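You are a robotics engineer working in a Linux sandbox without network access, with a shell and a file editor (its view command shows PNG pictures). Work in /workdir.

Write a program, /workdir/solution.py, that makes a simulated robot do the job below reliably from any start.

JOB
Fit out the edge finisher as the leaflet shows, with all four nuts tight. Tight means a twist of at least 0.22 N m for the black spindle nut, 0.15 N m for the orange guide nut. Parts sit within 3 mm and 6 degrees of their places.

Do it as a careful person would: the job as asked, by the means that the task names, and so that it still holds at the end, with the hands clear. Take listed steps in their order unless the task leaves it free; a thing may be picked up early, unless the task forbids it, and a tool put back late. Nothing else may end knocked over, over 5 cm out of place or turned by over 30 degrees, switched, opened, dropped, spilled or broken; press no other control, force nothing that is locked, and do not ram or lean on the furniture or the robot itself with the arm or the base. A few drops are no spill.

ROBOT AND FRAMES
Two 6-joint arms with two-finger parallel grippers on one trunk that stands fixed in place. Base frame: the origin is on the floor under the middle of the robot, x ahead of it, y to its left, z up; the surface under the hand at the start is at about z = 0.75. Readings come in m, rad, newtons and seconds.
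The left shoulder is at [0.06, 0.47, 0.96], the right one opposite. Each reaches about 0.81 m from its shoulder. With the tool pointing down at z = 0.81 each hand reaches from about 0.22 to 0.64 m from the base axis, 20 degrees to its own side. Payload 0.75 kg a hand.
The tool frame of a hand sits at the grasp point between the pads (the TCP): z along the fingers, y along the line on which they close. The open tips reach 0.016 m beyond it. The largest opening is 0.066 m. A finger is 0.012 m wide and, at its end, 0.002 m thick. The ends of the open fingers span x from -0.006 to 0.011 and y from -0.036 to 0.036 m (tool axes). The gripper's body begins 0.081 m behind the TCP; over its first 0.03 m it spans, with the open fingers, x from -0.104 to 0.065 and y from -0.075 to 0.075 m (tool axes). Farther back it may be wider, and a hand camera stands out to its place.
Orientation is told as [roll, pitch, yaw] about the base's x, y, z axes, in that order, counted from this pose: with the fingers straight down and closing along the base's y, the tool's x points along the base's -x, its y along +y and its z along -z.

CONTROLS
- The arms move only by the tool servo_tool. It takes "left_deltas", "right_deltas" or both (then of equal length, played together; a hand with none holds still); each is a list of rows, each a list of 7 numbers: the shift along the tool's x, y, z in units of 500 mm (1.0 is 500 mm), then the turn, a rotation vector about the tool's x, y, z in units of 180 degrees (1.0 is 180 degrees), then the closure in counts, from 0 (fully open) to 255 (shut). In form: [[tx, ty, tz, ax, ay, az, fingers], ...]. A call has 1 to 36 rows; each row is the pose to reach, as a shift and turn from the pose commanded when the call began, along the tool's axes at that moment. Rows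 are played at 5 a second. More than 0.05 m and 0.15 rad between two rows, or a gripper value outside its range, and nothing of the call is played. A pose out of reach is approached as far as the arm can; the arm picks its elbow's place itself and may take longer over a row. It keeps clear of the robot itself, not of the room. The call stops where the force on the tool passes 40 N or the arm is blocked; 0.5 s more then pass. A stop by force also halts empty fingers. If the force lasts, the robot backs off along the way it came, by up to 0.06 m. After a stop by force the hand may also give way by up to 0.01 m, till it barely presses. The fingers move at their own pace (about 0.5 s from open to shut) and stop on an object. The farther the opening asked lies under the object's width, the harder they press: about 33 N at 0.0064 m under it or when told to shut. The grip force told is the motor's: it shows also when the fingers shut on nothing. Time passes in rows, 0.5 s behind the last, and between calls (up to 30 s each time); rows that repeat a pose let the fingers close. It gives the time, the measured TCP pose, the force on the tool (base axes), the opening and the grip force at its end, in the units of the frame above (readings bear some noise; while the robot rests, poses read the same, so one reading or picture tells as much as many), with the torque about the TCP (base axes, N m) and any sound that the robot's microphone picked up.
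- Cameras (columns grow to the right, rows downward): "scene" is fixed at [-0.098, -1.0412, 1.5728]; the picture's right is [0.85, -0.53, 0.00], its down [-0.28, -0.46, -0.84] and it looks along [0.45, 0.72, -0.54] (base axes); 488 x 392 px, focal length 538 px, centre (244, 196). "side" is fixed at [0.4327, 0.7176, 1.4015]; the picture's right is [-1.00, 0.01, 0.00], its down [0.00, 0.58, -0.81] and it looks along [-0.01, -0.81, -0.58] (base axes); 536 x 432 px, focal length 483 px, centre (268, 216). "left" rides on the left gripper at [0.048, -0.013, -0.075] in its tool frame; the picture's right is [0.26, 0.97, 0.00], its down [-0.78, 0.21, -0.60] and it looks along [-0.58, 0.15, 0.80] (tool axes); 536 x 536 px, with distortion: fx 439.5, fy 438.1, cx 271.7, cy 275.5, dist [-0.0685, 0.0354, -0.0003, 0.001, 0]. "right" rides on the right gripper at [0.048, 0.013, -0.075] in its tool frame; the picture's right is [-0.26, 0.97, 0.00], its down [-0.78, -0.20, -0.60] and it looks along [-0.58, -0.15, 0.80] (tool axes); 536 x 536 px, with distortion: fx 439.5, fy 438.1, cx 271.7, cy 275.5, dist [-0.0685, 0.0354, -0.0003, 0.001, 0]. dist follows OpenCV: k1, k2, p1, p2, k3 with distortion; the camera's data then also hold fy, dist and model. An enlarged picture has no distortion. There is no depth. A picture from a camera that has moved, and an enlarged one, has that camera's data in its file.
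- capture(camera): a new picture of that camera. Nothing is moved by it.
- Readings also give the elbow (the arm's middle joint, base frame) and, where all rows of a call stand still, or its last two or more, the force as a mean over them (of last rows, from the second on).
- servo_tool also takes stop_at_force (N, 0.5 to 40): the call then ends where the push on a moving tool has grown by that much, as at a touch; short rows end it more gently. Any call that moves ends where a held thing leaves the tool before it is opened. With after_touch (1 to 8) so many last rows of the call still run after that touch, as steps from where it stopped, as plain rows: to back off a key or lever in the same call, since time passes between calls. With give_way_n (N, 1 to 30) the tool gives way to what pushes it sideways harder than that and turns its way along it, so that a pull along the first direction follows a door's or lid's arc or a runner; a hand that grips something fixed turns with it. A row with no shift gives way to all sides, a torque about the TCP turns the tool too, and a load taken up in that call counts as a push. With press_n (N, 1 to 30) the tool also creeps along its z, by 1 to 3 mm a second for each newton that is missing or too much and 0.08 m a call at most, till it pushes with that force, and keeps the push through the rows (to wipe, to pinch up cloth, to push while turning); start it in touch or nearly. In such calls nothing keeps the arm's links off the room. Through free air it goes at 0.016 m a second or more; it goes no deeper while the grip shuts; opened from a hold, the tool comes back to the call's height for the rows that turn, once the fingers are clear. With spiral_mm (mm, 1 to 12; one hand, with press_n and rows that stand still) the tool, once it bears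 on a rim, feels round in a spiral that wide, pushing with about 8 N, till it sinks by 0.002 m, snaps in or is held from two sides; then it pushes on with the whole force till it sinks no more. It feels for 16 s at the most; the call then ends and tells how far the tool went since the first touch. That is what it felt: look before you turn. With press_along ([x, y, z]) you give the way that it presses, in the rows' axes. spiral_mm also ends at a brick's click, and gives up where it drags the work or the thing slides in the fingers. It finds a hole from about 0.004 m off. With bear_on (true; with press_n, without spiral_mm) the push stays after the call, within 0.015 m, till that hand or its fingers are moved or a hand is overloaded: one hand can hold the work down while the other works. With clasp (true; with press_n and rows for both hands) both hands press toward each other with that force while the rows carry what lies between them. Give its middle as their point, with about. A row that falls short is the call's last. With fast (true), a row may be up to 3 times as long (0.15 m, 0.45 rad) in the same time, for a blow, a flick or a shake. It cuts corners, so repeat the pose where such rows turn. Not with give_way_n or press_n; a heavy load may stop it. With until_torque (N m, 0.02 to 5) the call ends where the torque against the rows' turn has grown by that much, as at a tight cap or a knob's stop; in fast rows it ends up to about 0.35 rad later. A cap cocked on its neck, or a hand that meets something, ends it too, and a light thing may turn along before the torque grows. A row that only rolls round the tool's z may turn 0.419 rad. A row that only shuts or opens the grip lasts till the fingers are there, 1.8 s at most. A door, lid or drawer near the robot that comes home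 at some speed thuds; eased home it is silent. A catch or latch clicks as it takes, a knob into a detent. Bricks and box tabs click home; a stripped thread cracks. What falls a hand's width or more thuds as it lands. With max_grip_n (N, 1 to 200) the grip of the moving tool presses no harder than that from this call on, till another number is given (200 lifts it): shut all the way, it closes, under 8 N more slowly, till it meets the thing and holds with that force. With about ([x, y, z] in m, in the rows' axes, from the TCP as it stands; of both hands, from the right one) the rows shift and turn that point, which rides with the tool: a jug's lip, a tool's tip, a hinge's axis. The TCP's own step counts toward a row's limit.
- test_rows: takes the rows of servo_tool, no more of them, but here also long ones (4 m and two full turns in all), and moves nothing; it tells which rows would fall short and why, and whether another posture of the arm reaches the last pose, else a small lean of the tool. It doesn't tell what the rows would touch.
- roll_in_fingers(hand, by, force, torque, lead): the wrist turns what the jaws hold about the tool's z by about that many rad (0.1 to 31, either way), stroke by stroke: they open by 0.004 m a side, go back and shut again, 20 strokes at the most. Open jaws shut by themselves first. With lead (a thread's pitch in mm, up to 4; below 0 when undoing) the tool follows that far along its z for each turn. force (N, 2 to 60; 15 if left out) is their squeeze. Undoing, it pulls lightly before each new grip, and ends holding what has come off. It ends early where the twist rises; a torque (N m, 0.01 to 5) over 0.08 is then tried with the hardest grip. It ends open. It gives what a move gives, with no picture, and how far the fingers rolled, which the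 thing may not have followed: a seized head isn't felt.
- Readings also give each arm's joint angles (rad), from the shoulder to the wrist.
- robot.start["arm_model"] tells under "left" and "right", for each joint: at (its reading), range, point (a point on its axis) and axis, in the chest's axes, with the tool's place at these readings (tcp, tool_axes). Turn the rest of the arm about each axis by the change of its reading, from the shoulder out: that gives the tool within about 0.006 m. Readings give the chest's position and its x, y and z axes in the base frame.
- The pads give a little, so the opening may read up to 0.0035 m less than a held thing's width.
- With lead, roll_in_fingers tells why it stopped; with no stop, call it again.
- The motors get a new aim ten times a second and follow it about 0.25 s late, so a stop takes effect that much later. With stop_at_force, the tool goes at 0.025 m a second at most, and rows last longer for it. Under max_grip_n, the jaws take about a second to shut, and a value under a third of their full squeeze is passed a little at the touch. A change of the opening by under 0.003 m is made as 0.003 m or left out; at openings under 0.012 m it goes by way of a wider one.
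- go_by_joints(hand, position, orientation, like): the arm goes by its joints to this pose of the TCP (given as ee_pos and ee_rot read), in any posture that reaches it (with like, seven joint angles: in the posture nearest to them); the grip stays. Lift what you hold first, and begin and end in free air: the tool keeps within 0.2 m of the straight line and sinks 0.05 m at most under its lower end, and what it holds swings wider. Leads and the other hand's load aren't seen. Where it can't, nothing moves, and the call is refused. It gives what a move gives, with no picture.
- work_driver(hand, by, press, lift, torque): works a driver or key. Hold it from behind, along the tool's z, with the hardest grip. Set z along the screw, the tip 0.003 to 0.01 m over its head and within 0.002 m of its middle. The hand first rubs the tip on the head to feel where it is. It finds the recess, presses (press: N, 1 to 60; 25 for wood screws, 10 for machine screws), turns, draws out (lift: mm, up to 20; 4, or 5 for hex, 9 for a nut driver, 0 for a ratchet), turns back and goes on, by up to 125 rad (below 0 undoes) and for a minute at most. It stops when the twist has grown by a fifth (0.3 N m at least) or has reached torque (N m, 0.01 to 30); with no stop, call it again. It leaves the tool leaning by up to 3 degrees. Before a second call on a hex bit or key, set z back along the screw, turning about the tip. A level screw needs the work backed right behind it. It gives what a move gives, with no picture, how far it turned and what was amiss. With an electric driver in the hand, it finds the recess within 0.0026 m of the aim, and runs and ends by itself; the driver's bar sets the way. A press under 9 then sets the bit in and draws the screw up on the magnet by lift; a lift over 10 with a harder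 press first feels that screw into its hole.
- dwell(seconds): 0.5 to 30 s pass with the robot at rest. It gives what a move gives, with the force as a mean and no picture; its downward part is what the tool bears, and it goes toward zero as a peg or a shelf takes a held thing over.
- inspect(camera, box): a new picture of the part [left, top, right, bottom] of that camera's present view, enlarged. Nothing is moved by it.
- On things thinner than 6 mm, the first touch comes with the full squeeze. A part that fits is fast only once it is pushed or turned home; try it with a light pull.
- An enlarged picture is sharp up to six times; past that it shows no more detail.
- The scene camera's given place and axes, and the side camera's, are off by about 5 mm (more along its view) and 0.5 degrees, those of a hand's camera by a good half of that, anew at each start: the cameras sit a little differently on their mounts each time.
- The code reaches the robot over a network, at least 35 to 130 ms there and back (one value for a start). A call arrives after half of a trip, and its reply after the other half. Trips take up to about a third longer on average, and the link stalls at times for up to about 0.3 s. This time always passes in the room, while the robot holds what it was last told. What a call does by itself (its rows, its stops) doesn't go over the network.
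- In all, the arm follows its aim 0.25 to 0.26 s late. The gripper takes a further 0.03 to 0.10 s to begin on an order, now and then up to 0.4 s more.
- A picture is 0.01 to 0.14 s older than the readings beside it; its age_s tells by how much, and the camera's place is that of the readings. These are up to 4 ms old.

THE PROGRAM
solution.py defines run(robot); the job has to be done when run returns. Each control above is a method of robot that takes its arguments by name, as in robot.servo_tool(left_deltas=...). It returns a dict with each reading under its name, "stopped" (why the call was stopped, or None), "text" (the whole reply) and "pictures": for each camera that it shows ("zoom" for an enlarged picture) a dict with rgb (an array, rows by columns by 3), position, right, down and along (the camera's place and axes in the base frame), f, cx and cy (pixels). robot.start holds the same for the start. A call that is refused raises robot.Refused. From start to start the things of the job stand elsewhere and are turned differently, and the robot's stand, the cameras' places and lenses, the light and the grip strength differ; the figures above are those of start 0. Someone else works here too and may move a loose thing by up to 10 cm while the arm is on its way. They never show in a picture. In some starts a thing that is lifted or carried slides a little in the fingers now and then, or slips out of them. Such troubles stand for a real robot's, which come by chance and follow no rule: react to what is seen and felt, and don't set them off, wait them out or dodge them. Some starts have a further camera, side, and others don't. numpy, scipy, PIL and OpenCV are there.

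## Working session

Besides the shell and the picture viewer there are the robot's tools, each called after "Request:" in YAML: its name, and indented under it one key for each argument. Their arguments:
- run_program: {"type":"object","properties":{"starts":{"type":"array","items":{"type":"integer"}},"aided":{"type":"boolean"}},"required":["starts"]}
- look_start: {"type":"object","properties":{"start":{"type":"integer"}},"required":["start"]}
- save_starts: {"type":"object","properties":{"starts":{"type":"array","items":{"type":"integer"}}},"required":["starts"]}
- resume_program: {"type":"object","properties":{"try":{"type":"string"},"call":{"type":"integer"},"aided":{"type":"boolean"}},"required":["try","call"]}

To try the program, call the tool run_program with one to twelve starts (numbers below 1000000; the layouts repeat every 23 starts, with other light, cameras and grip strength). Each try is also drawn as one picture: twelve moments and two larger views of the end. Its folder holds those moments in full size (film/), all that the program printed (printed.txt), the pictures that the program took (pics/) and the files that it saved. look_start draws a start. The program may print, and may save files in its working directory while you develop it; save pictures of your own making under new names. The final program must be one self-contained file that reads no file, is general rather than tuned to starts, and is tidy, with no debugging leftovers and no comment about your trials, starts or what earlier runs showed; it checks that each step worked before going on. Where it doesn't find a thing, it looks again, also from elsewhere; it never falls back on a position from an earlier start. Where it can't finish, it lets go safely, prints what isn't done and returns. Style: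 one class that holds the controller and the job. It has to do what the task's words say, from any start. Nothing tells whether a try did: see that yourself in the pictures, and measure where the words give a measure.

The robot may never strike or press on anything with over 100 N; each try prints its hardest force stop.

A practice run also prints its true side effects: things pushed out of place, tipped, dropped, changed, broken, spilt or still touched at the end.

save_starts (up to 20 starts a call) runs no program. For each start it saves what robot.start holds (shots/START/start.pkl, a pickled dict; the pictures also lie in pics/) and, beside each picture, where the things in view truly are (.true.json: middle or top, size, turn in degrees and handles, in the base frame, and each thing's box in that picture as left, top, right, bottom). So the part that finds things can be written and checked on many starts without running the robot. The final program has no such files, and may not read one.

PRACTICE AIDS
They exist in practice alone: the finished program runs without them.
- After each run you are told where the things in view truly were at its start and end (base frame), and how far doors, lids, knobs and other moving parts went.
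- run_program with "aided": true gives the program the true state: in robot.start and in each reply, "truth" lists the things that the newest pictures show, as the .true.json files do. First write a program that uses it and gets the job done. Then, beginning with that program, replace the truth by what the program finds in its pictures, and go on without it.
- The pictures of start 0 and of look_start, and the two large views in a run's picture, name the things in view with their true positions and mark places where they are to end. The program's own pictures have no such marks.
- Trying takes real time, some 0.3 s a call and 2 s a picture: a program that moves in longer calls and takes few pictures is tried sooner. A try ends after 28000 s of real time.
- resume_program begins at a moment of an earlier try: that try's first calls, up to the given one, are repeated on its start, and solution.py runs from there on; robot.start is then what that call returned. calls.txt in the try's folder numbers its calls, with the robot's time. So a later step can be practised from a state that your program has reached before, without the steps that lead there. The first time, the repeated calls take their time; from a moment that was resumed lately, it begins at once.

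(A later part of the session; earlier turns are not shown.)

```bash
                                 for axis in fit.pose[:3, :3].T], 1)
                rate = np.hstack([rate, np.cross(points, rate)])
                fit.information = rate.T @ (rate * weights[:, None]) / blur ** 2
                pull = rate.T @ (weights * residuals) / blur ** 2 - prior @ difference(guess, fit.pose)
                fit.pose = fit.pose @ nudge(np.linalg.solve(fit.information + prior, pull))
            fit.support, fit.share = weights.sum(), weights.mean()
        return fit

    # --------------------------------------------------------------------------------------- fingers

    @staticmethod
    def finger_corners(width, side, rise):
        """The inner and outer corners of a finger's cross-section, this far above its end."""
        inner, outer = side * (width / 2 + 0.098 * rise), side * (width / 2 + 2.2 + 0.426 * rise)
        return np.array([[4.9 + 0.357 * rise, inner, -rise], [-4.9 - 0.357 * rise, inner, -rise],
                         [-4.9 - 0.205 * rise, outer, -rise], [4.9 + 0.205 * rise, outer, -rise]])

    def finger_mask(self, view, width):
        mask = np.zeros(view.rgb.shape[:2], "u1")
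        for side in (1, -1):
            corners = np.vstack([self.finger_corners(width, side, rise) for rise in range(0, 61, 10)])
            pixels = self.pixels(view, apply(self.arm[view.hand].tip, corners))
            cv2.fillConvexPoly(mask, cv2.convexHull(pixels.astype("i4")), 1)
        return cv2.dilate(mask, np.ones((9, 9), "u1")) > 0

    def finger_edges(self, width):
        edges = []
        for side in (1, -1):
            end, low, high = (self.finger_corners(width, side, rise) for rise in (0, 30, 45))
            for a, b, count in ((end[0], end[1], 6), (end[1], high[1], 24), (low[3], end[3], 24)):
                edges.append((segment(*(a, b)[::side], count), 0))
        return gather(edges)

    def find_fingers(self, hand):
        """Learn from their outlines where the fingers are in front of the camera."""
        arm = self.arm[hand]
        view = self.look(hand)
        view.blocked[:] = False
        edges = self.finger_edges(self.opening(hand))
        guess = inverse(arm.mount) @ pose(None, TIP)
        dark = cv2.GaussianBlur(np.log(view.rgb.max(2) + 10), (0, 0), 1.5)
        shifts = np.stack(np.meshgrid(*[np.arange(-8, 8.1, 1.0)] * 3), -1).reshape(-1, 3)
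        seen, _, normals = self.project_edges(view, guess, *edges[:2])
        pixels = self.pixels(view, seen + shifts[:, None])
        contrast = np.clip(sample(dark, pixels + 5 * normals) - sample(dark, pixels - 5 * normals), -0.5, 0.8).mean(1)
        fit = self.fit_edges(view, lambda eye: edges, guess, [4, 4, 4, 0.005, 0.005, 0.005], 9,
                             shifted(guess, shifts[contrast.argmax()]))
        if fit.share > 0.6:
            arm.tip = fit.pose
        return fit.share > 0.6

    # --------------------------------------------------------------------------------------- machine

    def machine_edges(self, eye):
        """The edges of the machine that show from this place in its frame."""
        x, y = PLATE
        corners = [(x, -y, 0), (x, y, 0), (-x, y, 0), (-x, -y, 0)]
        groups = [[(segment(corners[i], corners[(i + 1) % 4], 40 if i % 2 else 60), 1) for i in range(4)]]
        solids = [None]
        for px, py, radius, height in POSTS.values():
            foot, first, _, second = cylinder_outline(eye, (px, py), radius - 0.1, 0, height - 1, 4)
            groups.append([(foot, -1), (first, 0), (second, 0)])
            solids.append(((px, py), radius + 2, 0, height + 1))
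        *centre, radius, height = ROUND_SOCKET
        groups.append([(edge, -1) for edge in cylinder_outline(eye, centre, radius, 0, height, 18)])
        solids.append((centre, radius + 2, 0, height + 1))
        *centre, half, height = SQUARE_SOCKET
        groups.append([(edge, -1) for edge in box_outline(eye, centre, half, 0, height, 4)[0]])
        solids.append((centre, 1.3 * half + 2, 0, height + 1))
        points, tangents, polarity = gather(sum(groups, []))
        owner = np.concatenate([np.full(sum(len(e[0]) for e, _ in group), i) for i, group in enumerate(groups)])
        shows = np.ones(len(points), bool)
        for i, solid in enumerate(solids):
            if solid:
                shows &= (owner == i) | ~hidden(points, eye, *solid)
        for part in self.fitted:
            for centre, radius, low, high in self.cylinders(part.kind, part.seat):
                shows &= ~hidden(points, eye, centre, radius + 2, low - 1, high + 1)
        return points[shows], tangents[shows], polarity[shows]

    @staticmethod
    def cylinders(kind, place):
        """Upright cylinders that together cover a part."""
        radius, height, _ = PARTS[kind]
        spots = np.linspace(-1, 1, 15) * (GUIDE_HALF_LENGTH - 6) if kind == "guide" else [0]
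        radius *= {"guide": 1.15, "wax": 1.35}.get(kind, 1)
        return [(apply(place, (x, 0, 0))[:2], radius, place[2, 3], place[2, 3] + height) for x in spots]

    def spot_machine(self, views):
        """Find the machine roughly: a pale plate of its size with the dark sockets in their corners."""
        cell = 4.0
        xs, ys = np.arange(150, 800, cell), np.arange(-450, 450, cell)
        grid = np.stack([*np.meshgrid(xs, ys, indexing="ij"), np.full((len(xs), len(ys)), TABLE + PLATE_HEIGHT)], -1)
        pale, dark = np.zeros((2, len(xs), len(ys)), "f4")
        for view in views:
            seen = apply(inverse(view.camera), grid)
            pixels = self.pixels(view, seen)
            shows = self.in_sight(view, seen, pixels)
            red, green, blue = cv2.split(sample(view.rgb, pixels) + 1)
            warm = np.percentile((blue / red)[shows & (green > 70)], 15)
            grey = (blue / red > 1.38 * warm) & (red / green > 0.85) & (green > 70)
            pale += shows * (grey - 0.7 * ((blue / red < 1.2 * warm) & (green > 70)))
            dark += shows & (green < 60)
        a, b = np.meshgrid(*[np.arange(-45, 46) * cell] * 2, indexing="ij")
        best = (-np.inf, None)
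        for yaw in np.radians(np.arange(-30, 31, 2)):
            x, y = a * np.cos(yaw) + b * np.sin(yaw), b * np.cos(yaw) - a * np.sin(yaw)
            margin = np.maximum(np.abs(x) - PLATE[0], np.abs(y) - PLATE[1])
            inside, band = margin < 0, (margin >= 0) & (margin < 24)
            sockets = (np.hypot(x - ROUND_SOCKET[0], y - ROUND_SOCKET[1]) < 24) | \
                      (np.hypot(x - SQUARE_SOCKET[0], y - SQUARE_SOCKET[1]) < 18)
            score = sum(cv2.filter2D(image, -1, kernel.astype("f4"), borderType=cv2.BORDER_CONSTANT) for image, kernel in (
                (pale, inside / inside.sum() - band / band.sum()),
                (dark, 0.5 * (sockets / sockets.sum() - inside / inside.sum()))))
            i, j = np.unravel_index(score.argmax(), score.shape)
            if score[i, j] > best[0]:
                best = (score[i, j], pose(turn(UP * yaw), grid[i, j]))
        return best[1]

    def search_machine(self, view):
        """Fit the machine in a picture whose camera pose is still some degrees in doubt."""
        guess = inverse(view.camera) @ self.machine
        smooth = cv2.GaussianBlur(view.channels[..., 0], (0, 0), 3)
        slopes = np.dstack([cv2.Sobel(smooth, cv2.CV_32F, *order) / 8 for order in ((1, 0), (0, 1))])
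        points, tangents, polarity = self.machine_edges(inverse(guess)[:3, 3])
        tilts = np.stack(np.meshgrid(*[np.arange(-0.2, 0.201, 0.01)] * 2, [0]), -1).reshape(-1, 3)
        tilts = Rotation.from_rotvec(tilts).as_matrix()
        starts = []
        for roll in np.arange(-0.15, 0.151, 0.03):
            rolled = pose(turn(UP * roll)) @ guess
            seen, _, normals = self.project_edges(view, rolled, points, tangents)
            seen = seen @ tilts.transpose(0, 2, 1)
            pixels = self.pixels(view, seen)
            drop = -(sample(slopes, pixels) * normals).sum(2) * polarity
            score = (np.tanh(drop / 4) * self.in_sight(view, seen, pixels)).sum(1)
            starts.append((score.max(), pose(tilts[score.argmax()]) @ rolled))
        starts.sort(key=lambda start: -start[0])
        fits = [self.fit_edges(view, self.machine_edges, guess, [50, 50, 50, 0.1, 0.1, 0.1], 16, start)
                for _, start in starts[:5]]
        return max(fits, key=lambda fit: fit.support)

    def calibrate(self):
        """Fit the arms' errors and the machine's place to all pictures of the machine so far."""
        arm_spread = np.r_[[2.0] * 3, [0.012] * 2, 0.02, 0.02, 0.02, 0.04, 0.04, 0.05, [3.0] * 3, [0.007] * 3]
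        prior = 1 / np.r_[arm_spread, arm_spread, 50, 50, 0.5, 0.2] ** 2
        floor = np.diag(np.r_[[0.3] * 3, [0.001] * 3] ** 2)
        for _ in range(3):
            values = np.r_[self.arm["left"].errors, self.arm["right"].errors,
                           0, 0, self.machine[2, 3] - TABLE - PLATE_HEIGHT, 0]
            normal, pull = np.diag(prior), -prior * values
            for sighting in self.sightings:
                arm = self.arm[sighting.hand]
                camera = self.camera_pose(arm, sighting.tool, sighting.angles)
                _, axes, points = self.forward(arm, sighting.angles)
                centre, rotation = self.machine[:3, 3], self.machine[:3, :3]
                turns = [(axis, points[0]) for axis in np.eye(3)[:2]] + list(zip(axes, points))
                rates = [np.r_[axis, 0, 0, 0] for axis in np.eye(3)]
                rates += [np.r_[np.cross(axis, centre - point), axis] for axis, point in turns]
                rates += [np.r_[axis, 0, 0, 0] for axis in camera[:3, :3].T]
                rates += [np.r_[np.cross(axis, centre - camera[:3, 3]), axis] for axis in camera[:3, :3].T]
                rate = np.zeros((len(prior), 6))
                first = 17 * HANDS.index(sighting.hand)
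                rate[first:first + 17], rate[34:] = rates, -np.eye(6)[[0, 1, 2, 5]]
                rate = np.hstack([rate[:, :3] @ rotation, rate[:, 3:] @ rotation]).T
                error = -difference(self.machine, camera @ sighting.fit.pose)
                weight = np.linalg.inv(np.linalg.inv(sighting.fit.information + 1e-6 * np.eye(6)) + floor)
                sighting.misfit = error @ weight @ error
                weight /= 1 + sighting.misfit / 40 if sighting.weighed else 1
                normal += rate.T @ weight @ rate
                pull += rate.T @ weight @ error
            step = np.linalg.solve(normal, pull)
            self.arm["left"].errors += step[:17]
            self.arm["right"].errors += step[17:34]
            self.machine = pose(turn(UP * step[37]) @ self.machine[:3, :3], self.machine[:3, 3] + step[34:37])
        for sighting in self.sightings:
            sighting.weighed = True

    def note_sighting(self, view, fit):
        self.sightings.append(SimpleNamespace(hand=view.hand, tool=view.tool, angles=view.angles, fit=fit, weighed=False))
        self.calibrate()
        view.camera = self.camera_pose(self.arm[view.hand], view.tool, view.angles)

    def viewpoint(self, hand, target, yaw, lean, height):
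        """The fingers' pose at this height from which the camera has the target ahead of their ends."""
        camera = pose(attitude(yaw, lean)) @ inverse(self.arm[hand].tip)
        ray = camera[:3, :3] @ (0, -0.2, 1)
        position = np.asarray(target) + ray * (height + camera[2, 3] - target[2]) / ray[2] - camera[:3, 3]
        return pose(attitude(yaw, lean), position)

    def learn_arm(self, hand):
        """Look at the machine from several postures to learn where the hand truly is."""
        arm = self.arm[hand]
        views, good = [], 0
        for yaw, lean, height in ((0.5, 0.0, 1010), (0.0, 0.0, 1000), (1.1, 0.1, 1000), (1.65, 0.15, 980), (0.8, -0.2, 975),
                                  (0.4, 0.35, 945), (-0.45, 0.15, 980), (0.75, 0.15, 950), (1.2, 0.35, 960)):
            self.follow(hand, [self.viewpoint(hand, self.machine[:3, 3], -arm.side * yaw, lean, height)])
            self.call("dwell", seconds=0.5)
            if not views and not self.find_fingers(hand):
                continue
            view = self.look(hand)
            views.append(view)
            if good < 2:
                fit = self.search_machine(view)
            else:
                fit = self.fit_edges(view, self.machine_edges, inverse(view.camera) @ self.machine, [8, 8, 8, 0.03, 0.03, 0.03], 16)
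            if fit.share > 0.6 and fit.support > 70:
                self.note_sighting(view, fit)
                good += 1
        if good < 4:
            raise Setback(f"the {hand} hand's camera does not make out the machine")
        return views

EOF
cat > dev/hook.py <<'EOF'

import pickle, time, traceback
class Rec:
    def __init__(s,robot):
        s._r=robot; s.start=robot.start; s.Refused=robot.Refused; s.log=[('start',{},robot.start)]; s.truth=robot.start.get('truth')
    def __getattr__(s,n):
        def f(**kw):
            r=getattr(s._r,n)(**kw)
            if r.get('pictures') and 'truth' in r: s.truth=r['truth']
            s.log.append((n,kw,r)); return r
        return f
_F=open('o.txt','w')
np.set_printoptions(linewidth=200,suppress=True,precision=2)
def P(*a): print(*a,file=_F,flush=True)
def run(robot):
    rec=Rec(robot); job=EdgeFinisherJob(rec)
    try: experiment(job,rec)
    except Exception: P(traceback.format_exc())
    pickle.dump(rec.log,open('log.pkl','wb'))
    pickle.dump({k:v for k,v in job.__dict__.items() if k!='robot' and not callable(v)},open('state.pkl','wb'))
EOF
cat > dev/x1.py <<'EOF'
def experiment(j,rec):
    for h in HANDS: j.park(h)
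    j.machine=j.spot_machine([j.look('scene')]);P(j.machine[:3,3],heading(j.machine[:,0]))
    for h in HANDS:
        j.learn_arm(h);j.park(h);a=j.arm[h]
        P(h,a.errors[:3],np.degrees(a.errors[3:11]),a.errors[11:14],np.degrees(a.errors[14:]),difference(inverse(a.mount)@pose(None,TIP),a.tip)*[1,1,1,57,57,57])
    P(j.machine[:3,3],heading(j.machine[:,0]));P([(round(s.fit.share,2),int(s.fit.support),round(s.misfit,1)) for s in j.sightings])
    rng=np.random.default_rng(0)
    for h in HANDS:
        a=j.arm[h]
        for k in range(8):
            r=rng.uniform(380,640);yaw=-a.side*rng.uniform(.3,.7);lean=max(0,(r-560)/200)
            tip=pose(attitude(yaw+rng.normal()*.2,lean),a.shoulder*[1,1,0]+along(yaw)*r+UP*rng.uniform(915,930))
            j.follow(h,[shifted(tip,UP*20),tip]);n=len(rec.log);e0=tip[:3,3]-j.tip_pose(h)[:3,3]
            e=j.settle(h,tip);P(h,int(r),e0,e,np.degrees(difference(j.tip_pose(h),tip)[3:]),len(rec.log)-n)
            tip=shifted(tip,[1.5,-1,-8]);n=len(rec.log)
            e=j.settle(h,tip);P('      ',e,np.degrees(difference(j.tip_pose(h),tip)[3:]),len(rec.log)-n)
        j.park(h)
EOF
cat > dev/mk.sh <<'EOF'
#!/bin/bash
cd /workdir; cat src/[0-8]*.py dev/hook.py "$@" > solution.py; python3 -m py_compile solution.py; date
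EOF
chmod +x dev/mk.sh; dev/mk.sh dev/x1.py
```

```text
shots/6/pics/000_side.true.json {'name': 'leaflet', 'centre': [0.709, -0.044, 0.883], 'size': [0.42, 0.193, 0.265], 'yaw': -95.0, 'tilt': 0, 'foot_top_z': [0.75, 1.015], 'box': [297, 0, 515, 259]}
shots/6/pics/000_scene.true.json {'name': 'leaflet', 'centre': [0.709, -0.044, 0.883], 'size': [0.42, 0.193, 0.265], 'yaw': -95.0, 'tilt': 0, 'foot_top_z': [0.75, 1.015], 'box': [7, 76, 195, 291]}
shots/6/pics/000_right.true.json {'name': 'leaflet', 'centre': [0.709, -0.044, 0.883], 'size': [0.42, 0.193, 0.265], 'yaw': -95.0, 'tilt': 0, 'foot_top_z': [0.75, 1.015], 'box': [278, 278, 553, 556]}
shots/6/pics/000_left.true.json {'name': 'leaflet', 'centre': [0.709, -0.044, 0.883], 'size': [0.42, 0.193, 0.265], 'yaw': -95.0, 'tilt': 0, 'foot_top_z': [0.75, 1.015], 'box': [-9, 324, 272, 556]}
shots/4/pics/000_side.true.json {'name': 'leaflet', 'centre': [0.736, 0.085, 0.883], 'size': [0.42, 0.193, 0.265], 'yaw': -89.0, 'tilt': 0, 'foot_top_z': [0.75, 1.015], 'box': [320, 166, 514, 379]}
shots/4/pics/000_scene.true.json {'name': 'leaflet', 'centre': [0.736, 0.085, 0.883], 'size': [0.42, 0.193, 0.265], 'yaw': -89.0, 'tilt': 0, 'foot_top_z': [0.75, 1.015], 'box': [38, 70, 212, 270]}
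shots/4/pics/000_right.true.json {'name': 'leaflet', 'centre': [0.736, 0.085, 0.883], 'size': [0.42, 0.193, 0.265], 'yaw': -89.0, 'tilt': 0, 'foot_top_z': [0.75, 1.015], 'box': [320, 317, 553, 556]}
shots/4/pics/000_left.true.json {'name': 'leaflet', 'centre': [0.736, 0.085, 0.883], 'size': [0.42, 0.193, 0.265], 'yaw': -89.0, 'tilt': 0, 'foot_top_z': [0.75, 1.015], 'box': [-9, 327, 338, 556]}
shots/1/pics/000_side.true.json {'name': 'scrap tray', 'centre': [0.395, -0.533, 0.763], 'size': [0.08, 0.225, 0.026], 'yaw': -90.0, 'tilt': 0, 'foot_top_z': [0.75, 0.776], 'box': [149, 84, 244, 130]}
shots/1/pics/000_scene.true.json {'name': 'scrap tray', 'centre': [0.395, -0.533, 0.763], 'size': [0.08, 0.225, 0.026], 'yaw': -90.0, 'tilt': 0, 'foot_top_z': [0.75, 0.776], 'box': [253, 314, 347, 356]}
shots/1/pics/000_right.true.json {'name': 'scrap tray', 'centre': [0.395, -0.533, 0.763], 'size': [0.08, 0.225, 0.026], 'yaw': -90.0, 'tilt': 0, 'foot_top_z': [0.75, 0.776], 'box': [-9, 117, 66, 276]}
shots/1/pics/000_left.true.json {'name': 'scrap tray', 'centre': [0.395, -0.533, 0.763], 'size': [0.08, 0.225, 0.026], 'yaw': -90.0, 'tilt': 0, 'foot_top_z': [0.75, 0.776]}
0 [ 47.7 -14.2 -74.4 439.5  48.7  12.2 -74.6 439.5]
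1 [ 49.  -11.2 -74.1 439.5  47.9  13.8 -74.7 439.5]
2 [ 49.2 -11.2 -74.3 439.5  47.9  13.7 -74.8 439.5]
3 [ 49.  -11.2 -74.2 439.5  47.8  13.3 -74.8 439.5]
4 [ 49.3 -13.1 -74.4 439.5  48.7  12.9 -74.8 439.5]
5 [ 49.8 -12.8 -74.1 439.5  48.7  13.3 -74.7 439.5]
6 [ 47.  -12.4 -74.4 439.5  48.   12.6 -74.5 439.5]
7 [ 47.  -14.2 -74.3 439.5  48.6  12.  -74.6 439.5]
8 [ 47.5 -11.5 -74.3 439.5  47.9  12.7 -74.7 439.5]
9 [ 49.1 -12.  -74.3 439.5  48.4  13.3 -74.5 439.5]
10 [ 50.  -13.4 -74.2 439.5  48.8  13.4 -74.6 439.5]
11 [ 48.7 -11.2 -74.2 439.5  48.   13.3 -74.8 439.5]
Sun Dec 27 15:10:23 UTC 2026
```

Request:
run_program:
  starts: [4]
  aided: true

```text
start 4: the program ran to its end; ended at 58 s after 31 calls; force stops 0; side effects: none; picture: runs/011_start4/film.png
truly, at the start (base frame, m): steel collar middle [0.292, 0.232, 0.754], turned 123.0 degrees; sanding drum middle [0.537, 0.274, 0.771], turned -158.0 degrees; steel collar middle [0.222, 0.315, 0.754], turned -121.0 degrees; steel collar middle [0.339, -0.15, 0.754], turned -97.0 degrees; grooved burnisher middle [0.336, 0.019, 0.766], turned 171.0 degrees; brass spacer middle [0.415, -0.317, 0.756], turned -12.0 degrees; felt buff middle [0.698, -0.209, 0.759], turned -83.0 degrees; steel collar middle [0.494, -0.183, 0.754], turned -91.0 degrees; strap guide middle [0.256, -0.13, 0.756], turned 92.0 degrees; beeswax stick middle [0.617, -0.217, 0.777], turned -55.0 degrees; little gum jar middle [0.344, 0.161, 0.77], turned 165.0 degrees; black spindle nut middle [0.327, 0.358, 0.758], turned 0.0 degrees; orange guide nut middle [0.355, 0.227, 0.758], turned -11.0 degrees; black spindle nut middle [0.336, -0.271, 0.758], turned 46.0 degrees; orange guide nut middle [0.309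, -0.072, 0.758], turned 13.0 degrees; leaflet middle [0.736, 0.085, 0.883], turned -89.0 degrees
truly, at the end (base frame, m): steel collar middle [0.292, 0.232, 0.754], turned 123.0 degrees; sanding drum middle [0.537, 0.274, 0.771], turned -158.0 degrees; steel collar middle [0.222, 0.315, 0.754], turned -121.0 degrees; steel collar middle [0.339, -0.15, 0.754], turned -97.0 degrees; grooved burnisher middle [0.336, 0.019, 0.766], turned 171.0 degrees; brass spacer middle [0.415, -0.317, 0.756], turned -12.0 degrees; felt buff middle [0.698, -0.209, 0.759], turned -83.0 degrees; steel collar middle [0.494, -0.183, 0.754], turned -91.0 degrees; strap guide middle [0.256, -0.13, 0.756], turned 92.0 degrees; beeswax stick middle [0.617, -0.217, 0.777], turned -55.0 degrees; little gum jar middle [0.344, 0.161, 0.77], turned 165.0 degrees; black spindle nut middle [0.327, 0.358, 0.758], turned 0.0 degrees; orange guide nut middle [0.355, 0.227, 0.758], turned -11.0 degrees; black spindle nut middle [0.336, -0.271, 0.758], turned 46.0 degrees; orange guide nut middle [0.309, -0.072, 0.758], turned 13.0 degrees; scrap tray middle [0.395, -0.433, 0.763], turned -90.0 degrees
```

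```bash
cd /workdir; d=$(ls -d runs/* | tail -1); cat $d/o.txt | sed 's/np.float64//g' | tr -s ' '
```

```text
[706. 218. 800.] 0.20943951023931953
Traceback (most recent call last):
 File "solution.py", line 715, in run
 try: experiment(job,rec)
 ~~~~~~~~~~^^^^^^^^^
 File "solution.py", line 723, in experiment
 j.learn_arm(h);j.park(h);a=j.arm[h]
 ~~~~~~~~~~~^^^
 File "solution.py", line 696, in learn_arm
 raise Setback(f"the {hand} hand's camera does not make out the machine")
<run_path>.Setback: the left hand's camera does not make out the machine
```

```bash
cd /workdir; ls; ls src dev runs; wc -l src/*; cat src/00_head.py
```

```text
__pycache__
dev
pics
runs
shots
solution.py
src
start0
v
dev:
a1.pkl
a1.py
a2.pkl
a2.py
a3.py
a4.py
a5.py
a6.py
a7.py
a8.py
base.py
coarse.py
e1.py
e2.py
e3.py
e4.py
e5.py
e6.py
e7.py
e8.py
hook.py
mk.sh
mont.py
mpose.pkl
plot.py
tri.py
trk.py
x1.py

runs:
002_start0
003_start0
004_start0
005_start4
006_start4
007_start4
008_start4
009_start4
010_start4
010_start7
011_start4

src:
00_head.py
10_arm.py
20_fit.py
  183 src/00_head.py
  207 src/10_arm.py
  308 src/20_fit.py
  698 total
"""Fit out the edge finisher as its leaflet shows.

Lengths are in mm, angles in rad. Poses are 4 x 4 matrices. "World" is the robot's base frame as the
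hand cameras see it. A hand's pose is that of its tip frame: the tool's axes, midway between the
ends of the fingers.
"""
from types import SimpleNamespace

import cv2
import numpy as np
from scipy.spatial.transform import Rotation

HANDS = ("left", "right")
JOINTS = [0, 1, 3, 4, 5, 6]            # the entries of a joint reading that move
UP = np.array([0.0, 0.0, 1.0])
TOOL_DOWN = np.diag([-1.0, 1.0, -1.0])
TABLE = 750.0
WRIST = 200.0                          # from the wrist's centre to the tool's grasp point
REACH = 600.0                          # farthest the wrist's centre is sent from the shoulder
OPEN = 66.0
TIP = np.array([3.7, 0.0, 14.8])       # the ends of the fingers in the tool frame

# The machine's frame: in the middle of its top plate, x toward its back, y to the left.
PLATE_HEIGHT = 50.0
PLATE = (81.4, 126.6)
POSTS = {                              # x, y, radius, height
    "short spindle": (12.2, 50.0, 5.0, 74.0),
    "long spindle": (12.2, -50.0, 5.0, 94.0),
    "left stud": (-59.8, 95.0, 3.0, 25.6),
    "right stud": (-59.8, -95.0, 3.0, 25.6),
}
ROUND_SOCKET = (58.2, 103.0, 21.7, 13.5)
SQUARE_SOCKET = (60.1, -106.0, 14.7, 16.0)

PARTS = {                              # radius (half width if not round), height, radius of the hole
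    "collar": (16.0, 9.0, 5.6),
    "drum": (21.5, 42.0, 5.6),
    "burnisher": (24.0, 32.0, 5.6),
    "spacer": (11.0, 12.0, 5.6),
    "felt": (27.0, 18.0, 5.6),
    "black nut": (17.0, 16.0, 5.2),
    "orange nut": (12.5, 16.0, 3.2),
    "jar": (17.0, 40.0, 0.0),
    "wax": (10.0, 55.0, 0.0),
    "guide": (12.0, 12.0, 3.6),
}
GUIDE_HALF_LENGTH = 110.0
GUIDE_HOLE = 95.0


class Setback(Exception):
    """A step did not work out."""


# ---------------------------------------------------------------------------------------- geometry

def turn(vector):
    return cv2.Rodrigues(np.asarray(vector, float).reshape(3))[0]


def turn_vector(rotation):
    return Rotation.from_matrix(rotation).as_rotvec()


def pose(rotation=None, position=(0, 0, 0)):
    result = np.eye(4)
    result[:3, 3] = position
    if rotation is not None:
        result[:3, :3] = rotation
    return result


def inverse(p):
    return pose(p[:3, :3].T, -p[:3, :3].T @ p[:3, 3])


def apply(p, points):
    return np.asarray(points, float) @ p[:3, :3].T + p[:3, 3]


def shifted(p, shift):
    return pose(p[:3, :3], p[:3, 3] + shift)


def nudge(step):
    """The pose of a small shift and turn, given as six numbers."""
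    return pose(turn(step[3:]), step[:3])


def difference(a, b):
    """The shift and turn from a to b, in a's axes."""
    relative = inverse(a) @ b
    return np.r_[relative[:3, 3], turn_vector(relative[:3, :3])]


def between(a, b, share):
    return a @ nudge(difference(a, b) * share)


def attitude(yaw, lean):
    """Fingers closing level, leaning from straight down toward the direction yaw."""
    return turn(UP * yaw) @ turn([0, -lean, 0]) @ TOOL_DOWN


def wrap(angle, period=2 * np.pi):
    return (angle + period / 2) % period - period / 2


def heading(vector):
    return float(np.arctan2(vector[1], vector[0]))


def along(angle):
    return np.array([np.cos(angle), np.sin(angle), 0.0])


def segment(a, b, count):
    """Points on a straight edge, with its direction."""
    a, b = np.asarray(a, float), np.asarray(b, float)
    share = (np.arange(count) + 0.5) / count
    return a + share[:, None] * (b - a), np.tile((b - a) / np.linalg.norm(b - a), (count, 1))


def arc(centre, radius, z, start, end, count):
    """Points on a level arc, with its direction."""
    angle = start + (np.arange(count) + 0.5) / count * (end - start)
    cos, sin = np.cos(angle), np.sin(angle)
    points = np.stack([centre[0] + radius * cos, centre[1] + radius * sin, np.full(count, z)], 1)
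    return points, np.stack([-sin, cos, np.zeros(count)], 1)


def cylinder_outline(eye, centre, radius, low, high, count):
    """The near foot, a side, the far rim and the other side of an upright cylinder."""
    offset = eye[:2] - centre[:2]
    middle = heading(offset)
    half = np.arccos(min(radius / max(np.linalg.norm(offset), 1e-6), 0.999))
    first, second = (np.asarray(centre[:2]) + radius * along(middle + s * half)[:2] for s in (1, -1))
    side = max(2, int((high - low) / 4))
    return [arc(centre, radius, low, middle - half, middle + half, count),
            segment([*first, low], [*first, high], side),
            arc(centre, radius, high, middle + half, middle - half + 2 * np.pi, count),
            segment([*second, high], [*second, low], side)]


def box_outline(eye, centre, half, low, high, spacing):
    """The outline of an upright box, and the near edges of its top."""
    corners = [np.asarray(centre[:2]) + np.multiply(half, s) for s in ((1, -1), (1, 1), (-1, 1), (-1, -1))]
    facing = [(eye[:2] - c) @ along(i * np.pi / 2)[:2] > 0 for i, c in enumerate(corners)]
    outline, creases = [], []
    for i, a in enumerate(corners):
        b = corners[(i + 1) % 4]
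        count = max(2, int(np.linalg.norm(b - a) / spacing))
        z, following = (low if facing[k % 4] else high for k in (i, i + 1))
        outline.append(segment([*a, z], [*b, z], count))
        if facing[i]:
            creases.append(segment([*a, high], [*b, high], count))
        if following != z:
            outline.append(segment([*b, z], [*b, following], max(2, int((high - low) / spacing))))
    return outline, creases


def gather(edges):
    """Join (edge, polarity) pairs. Polarity: 1 lighter inside, -1 darker inside, 0 any contrast."""
    return (np.vstack([e[0] for e, _ in edges]), np.vstack([e[1] for e, _ in edges]),
            np.concatenate([np.full(len(e[0]), p) for e, p in edges]))


def hidden(points, eye, centre, radius, low, high):
    """Which points an upright cylinder hides from the eye."""
    rays = eye - points
    rise = np.where(np.abs(rays[:, 2]) < 1e-6, 1e-6, rays[:, 2])
    first, last = (np.clip((z - points[:, 2]) / rise, 0, 1) for z in (low, high))
    nearest = ((np.asarray(centre[:2]) - points[:, :2]) * rays[:, :2]).sum(1) / ((rays[:, :2] ** 2).sum(1) + 1e-9)
    nearest = np.clip(nearest, first, last)
    gap = np.linalg.norm(points[:, :2] + nearest[:, None] * rays[:, :2] - centre[:2], axis=1)
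    return (gap < radius) & (last > first)


def sample(image, pixels):
    return cv2.remap(image, pixels[..., 0].astype("f4"), pixels[..., 1].astype("f4"), cv2.INTER_LINEAR,
                     borderMode=cv2.BORDER_REPLICATE)
```

```bash
cd /workdir; cat src/10_arm.py
```

```text
class EdgeFinisherJob:
    """The controller of both arms and the job that they do."""

    def __init__(self, robot):
        self.robot = robot
        self.reading = robot.start
        self.arm = {hand: self.describe_arm(hand) for hand in HANDS}
        self.machine = None
        self.sightings = []            # pictures of the machine, for the calibration
        self.fitted = []               # the parts that are on the machine
        self.loose = []                # the parts that lie about

    # ------------------------------------------------------------------------------------ kinematics

    def describe_arm(self, hand):
        model = self.robot.start["arm_model"][hand]
        chest = 1000 * np.array(self.robot.start["chest position"])
        axes = np.array(model["axis"])[JOINTS]
        points = 1000 * np.array(model["point"])[JOINTS] + chest
        tool = pose(Rotation.from_matrix(np.array(model["tool_axes"]).T).as_matrix(),
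                    1000 * np.array(model["tcp"]) + chest)
        mount = inverse(tool) @ self.given_pose(self.robot.start["pictures"][hand])
        arm = SimpleNamespace(
            axes=axes / np.linalg.norm(axes, axis=1)[:, None], points=points, tool=tool,
            at=np.array(model["at"])[JOINTS], limits=np.array(model["range"])[JOINTS], shoulder=points[1],
            side=1 if hand == "left" else -1, mount=mount, tip=inverse(mount) @ pose(None, TIP),
            errors=np.zeros(17), closure=0, held=None)
        arm.lag = self.friction(arm, arm.at)[0]
        return arm

    @staticmethod
    def forward(arm, angles):
        """The tool's pose as the motors tell it, and the joints' axes and points on them."""
        moved, axes, points = np.eye(4), np.empty((6, 3)), np.empty((6, 3))
        for i in range(6):
            axes[i], points[i] = moved[:3, :3] @ arm.axes[i], apply(moved, arm.points[i])
            rotation = turn(arm.axes[i] * (angles[i] - arm.at[i]))
            moved = moved @ pose(rotation, arm.points[i] - rotation @ arm.points[i])
        return moved @ arm.tool, axes, points

    def jacobian(self, arm, angles):
        tool, axes, points = self.forward(arm, angles)
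        return tool, np.vstack([np.cross(axes, tool[:3, 3] - points).T, axes.T])

    def solve(self, arm, target, angles):
        """The joint angles for a tool pose, nearest to the given ones."""
        scale = np.array([1, 1, 1, WRIST, WRIST, WRIST])
        for _ in range(40):
            tool, jacobian = self.jacobian(arm, angles)
            error = scale * np.r_[target[:3, 3] - tool[:3, 3], turn_vector(target[:3, :3] @ tool[:3, :3].T)]
            if np.abs(error).max() < 0.01:
                break
            jacobian = jacobian * scale[:, None]
            step = np.linalg.solve(jacobian.T @ jacobian + np.eye(6), jacobian.T @ error)
            angles = angles + step * min(1.0, 0.3 / np.abs(step).max())
            angles[2] = max(angles[2], 0.06)
        return angles

    def read_tool(self, hand):
        rotation = Rotation.from_euler("xyz", self.reading[hand + "_ee_rot"]).as_matrix() @ TOOL_DOWN
        return pose(rotation, 1000 * np.array(self.reading[hand + "_ee_pos"]))

    def read_angles(self, hand):
        return self.solve(self.arm[hand], self.read_tool(hand), np.array(self.reading[hand + "_joint angles"])[JOINTS])

    def opening(self, hand):
        return 1000 * self.reading[hand + "_grip_width"]

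    def deviation(self, arm, angles):
        """What turns a pose told by the motors into the true one: the base's shift and tilt, the joints' offsets."""
        _, axes, points = self.forward(arm, angles)
        result = pose(None, arm.errors[:3])
        for axis, point, error in zip([(1, 0, 0), (0, 1, 0), *axes], [points[0], points[0], *points], arm.errors[3:11]):
            rotation = turn(np.multiply(axis, error))
            result = result @ pose(rotation, point - rotation @ point)
        return result

    def camera_pose(self, arm, tool, angles):
        return self.deviation(arm, angles) @ tool @ arm.mount @ nudge(arm.errors[11:])

    def tip_pose(self, hand):
        arm = self.arm[hand]
        return self.camera_pose(arm, self.read_tool(hand), self.read_angles(hand)) @ arm.tip

    def angles_for(self, arm, tip, angles):
        """The joint readings at which the fingers truly have this pose, or the nearest within reach."""
        tool = tip @ inverse(arm.mount @ nudge(arm.errors[11:]) @ arm.tip)
        for _ in range(2):
            angles = self.solve(arm, self.within_reach(arm, inverse(self.deviation(arm, angles)) @ tool), angles)
        return angles

    @staticmethod
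    def within_reach(arm, tool):
        wrist = tool[:3, 3] - WRIST * tool[:3, 2] - arm.shoulder
        room = np.sqrt(max(REACH ** 2 - wrist[2] ** 2, 1.0)) / np.linalg.norm(wrist[:2])
        return tool if room >= 1 else shifted(tool, np.r_[wrist[:2] * (room - 1), 0])

    # ---------------------------------------------------------------------------------------- motion

    def friction(self, arm, angles):
        """How far each joint's aim leads it at rest, and the half width of its dead band."""
        stretch = np.linalg.norm((self.forward(arm, angles)[2][4] - arm.shoulder)[:2]) / 1000
        return (np.array([0, -0.005 - 0.042 * stretch, -0.006, 0, 0, 0]),
                np.array([0.002, 0.0075 + 0.024 * stretch, 0.0055, 0.0025, 0.0035, 0.003]))

    def call(self, name, **arguments):
        reply = getattr(self.robot, name)(**arguments)
        if "left_ee_pos" in reply:
            self.reading = reply
        return reply

    def play(self, hand, steps, **options):
        """Play shifts and turns of the aim, each counted from the present aim in its axes."""
        rows = [[*(step[:3] / 500).tolist(), *(step[3:] / np.pi).tolist(), self.arm[hand].closure] for step in steps]
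        return self.call("servo_tool", **{hand + "_deltas": rows}, **options)["stopped"]

    def drive(self, hand, aims, free=True, **options):
        """Send the joints' aims along a path and keep track of how far they lead the joints."""
        arm = self.arm[hand]
        before = self.read_angles(hand)
        poses = [self.forward(arm, before + arm.lag)[0]]
        for aim in aims:
            start, end = poses[-1], self.forward(arm, aim)[0]
            step = difference(start, end)
            count = int(max(np.linalg.norm(step[:3]) / 45, np.linalg.norm(step[3:]) / 0.135)) + 1
            poses += [between(start, end, (k + 1) / count) for k in range(count)]
        stopped = None
        for first in range(0, len(poses) - 1, 36):
            stopped = self.play(hand, [difference(poses[first], p) for p in poses[first + 1:first + 37]], **options)
            if stopped:
                break
        self.track_lag(hand, before, None if stopped else aims[-1], free)
        return stopped

    def track_lag(self, hand, before, aim, free):
        arm = self.arm[hand]
        angles = self.read_angles(hand)
        sag, band = self.friction(arm, angles)
        arm.lag = sag if aim is None else aim - angles
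        if free:
            arm.lag = np.clip(arm.lag, sag - band, sag + band)

    def follow(self, hand, tips, pace=40.0, free=True, **options):
        """Move the fingers through these poses, by pace per row, with the joints' friction allowed for."""
        arm = self.arm[hand]
        angles, last = self.read_angles(hand), self.tip_pose(hand)
        sag, band = self.friction(arm, angles)
        lead, aims = np.clip((arm.lag - sag) / band, -1, 1), []
        for tip in tips:
            step = difference(last, tip)
            count = int(max(np.linalg.norm(step[:3]), 330 * np.linalg.norm(step[3:])) / pace) + 1
            for k in range(count):
                following = self.angles_for(arm, between(last, tip, (k + 1) / count), angles)
                lead = np.clip(lead + (following - angles) / 0.0015, -1, 1)
                angles = following
                sag, band = self.friction(arm, angles)
                aims.append(self.reachable_aim(arm, angles + sag + band * lead))
            last = tip
        return self.drive(hand, aims + aims[-1:], free, **options)

    @staticmethod
    def reachable_aim(arm, aim):
        return np.clip(aim, arm.limits[:, 0] + 0.05, arm.limits[:, 1] - 0.05)

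    def trim(self, hand, shift, height_weight=0.35):
        """A small shift of the fingers. Turning the aim is coarse, so only its position is changed."""
        arm = self.arm[hand]
        angles = self.read_angles(hand)
        sag, band = self.friction(arm, angles)
        aim, aim_jacobian = self.jacobian(arm, angles + arm.lag)
        tool, jacobian = self.jacobian(arm, angles)
        motion = jacobian[:3] + np.cross(jacobian[3:].T, tool[:3, :3] @ TIP).T
        response = np.linalg.inv(aim_jacobian)[:, :3]
        grid = np.stack(np.meshgrid(*[np.linspace(-1, 1, 13)] * 3), -1).reshape(-1, 3)
        best = np.asarray(shift, float)
        for size in ((6, 6, 14), (1.5, 1.5, 4), (0.3, 0.3, 1)):
            tries = best + grid * size
            lead = arm.lag - sag + tries @ response.T
            moved = (lead - np.clip(lead, -band, band)) @ motion.T
            cost = (((moved - shift) * (1, 1, height_weight)) ** 2).sum(1) + 0.002 * (tries ** 2).sum(1)
            best = tries[cost.argmin()]
        stopped = self.play(hand, [np.r_[aim[:3, :3].T @ best, 0, 0, 0]] * 2)
        self.track_lag(hand, angles, None if stopped else angles + arm.lag + response @ best, True)

    def settle(self, hand, tip, point=(0, 0, 0), level=0.4, height=1.5, angle=0.02):
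        """Bring a point that rides with the fingers to where it is in the pose tip. Tells what is missing."""
        for attempt in range(12):
            now = self.tip_pose(hand)
            error = apply(tip, point) - apply(now, point)
            askew = np.linalg.norm(difference(now, tip)[3:])
            coarse = askew > angle or np.linalg.norm(error[:2]) > 4 or abs(error[2]) > 4 + height
            if coarse and attempt < 4:
                self.follow(hand, [tip], pace=10)
            elif np.linalg.norm(error[:2]) > level or abs(error[2]) > height:
                self.trim(hand, np.clip(error, -5, 5))
            else:
                break
        return apply(tip, point) - apply(self.tip_pose(hand), point)

    def set_opening(self, hand, width, **options):
        self.arm[hand].closure = int(np.clip(round(255 * (1 - width / OPEN)), 0, 255))
        self.play(hand, [np.zeros(6)] * 2, **options)

    def park(self, hand):
        arm = self.arm[hand]
        self.follow(hand, [pose(attitude(0, 0), arm.shoulder + (220, 0, 40))])
```

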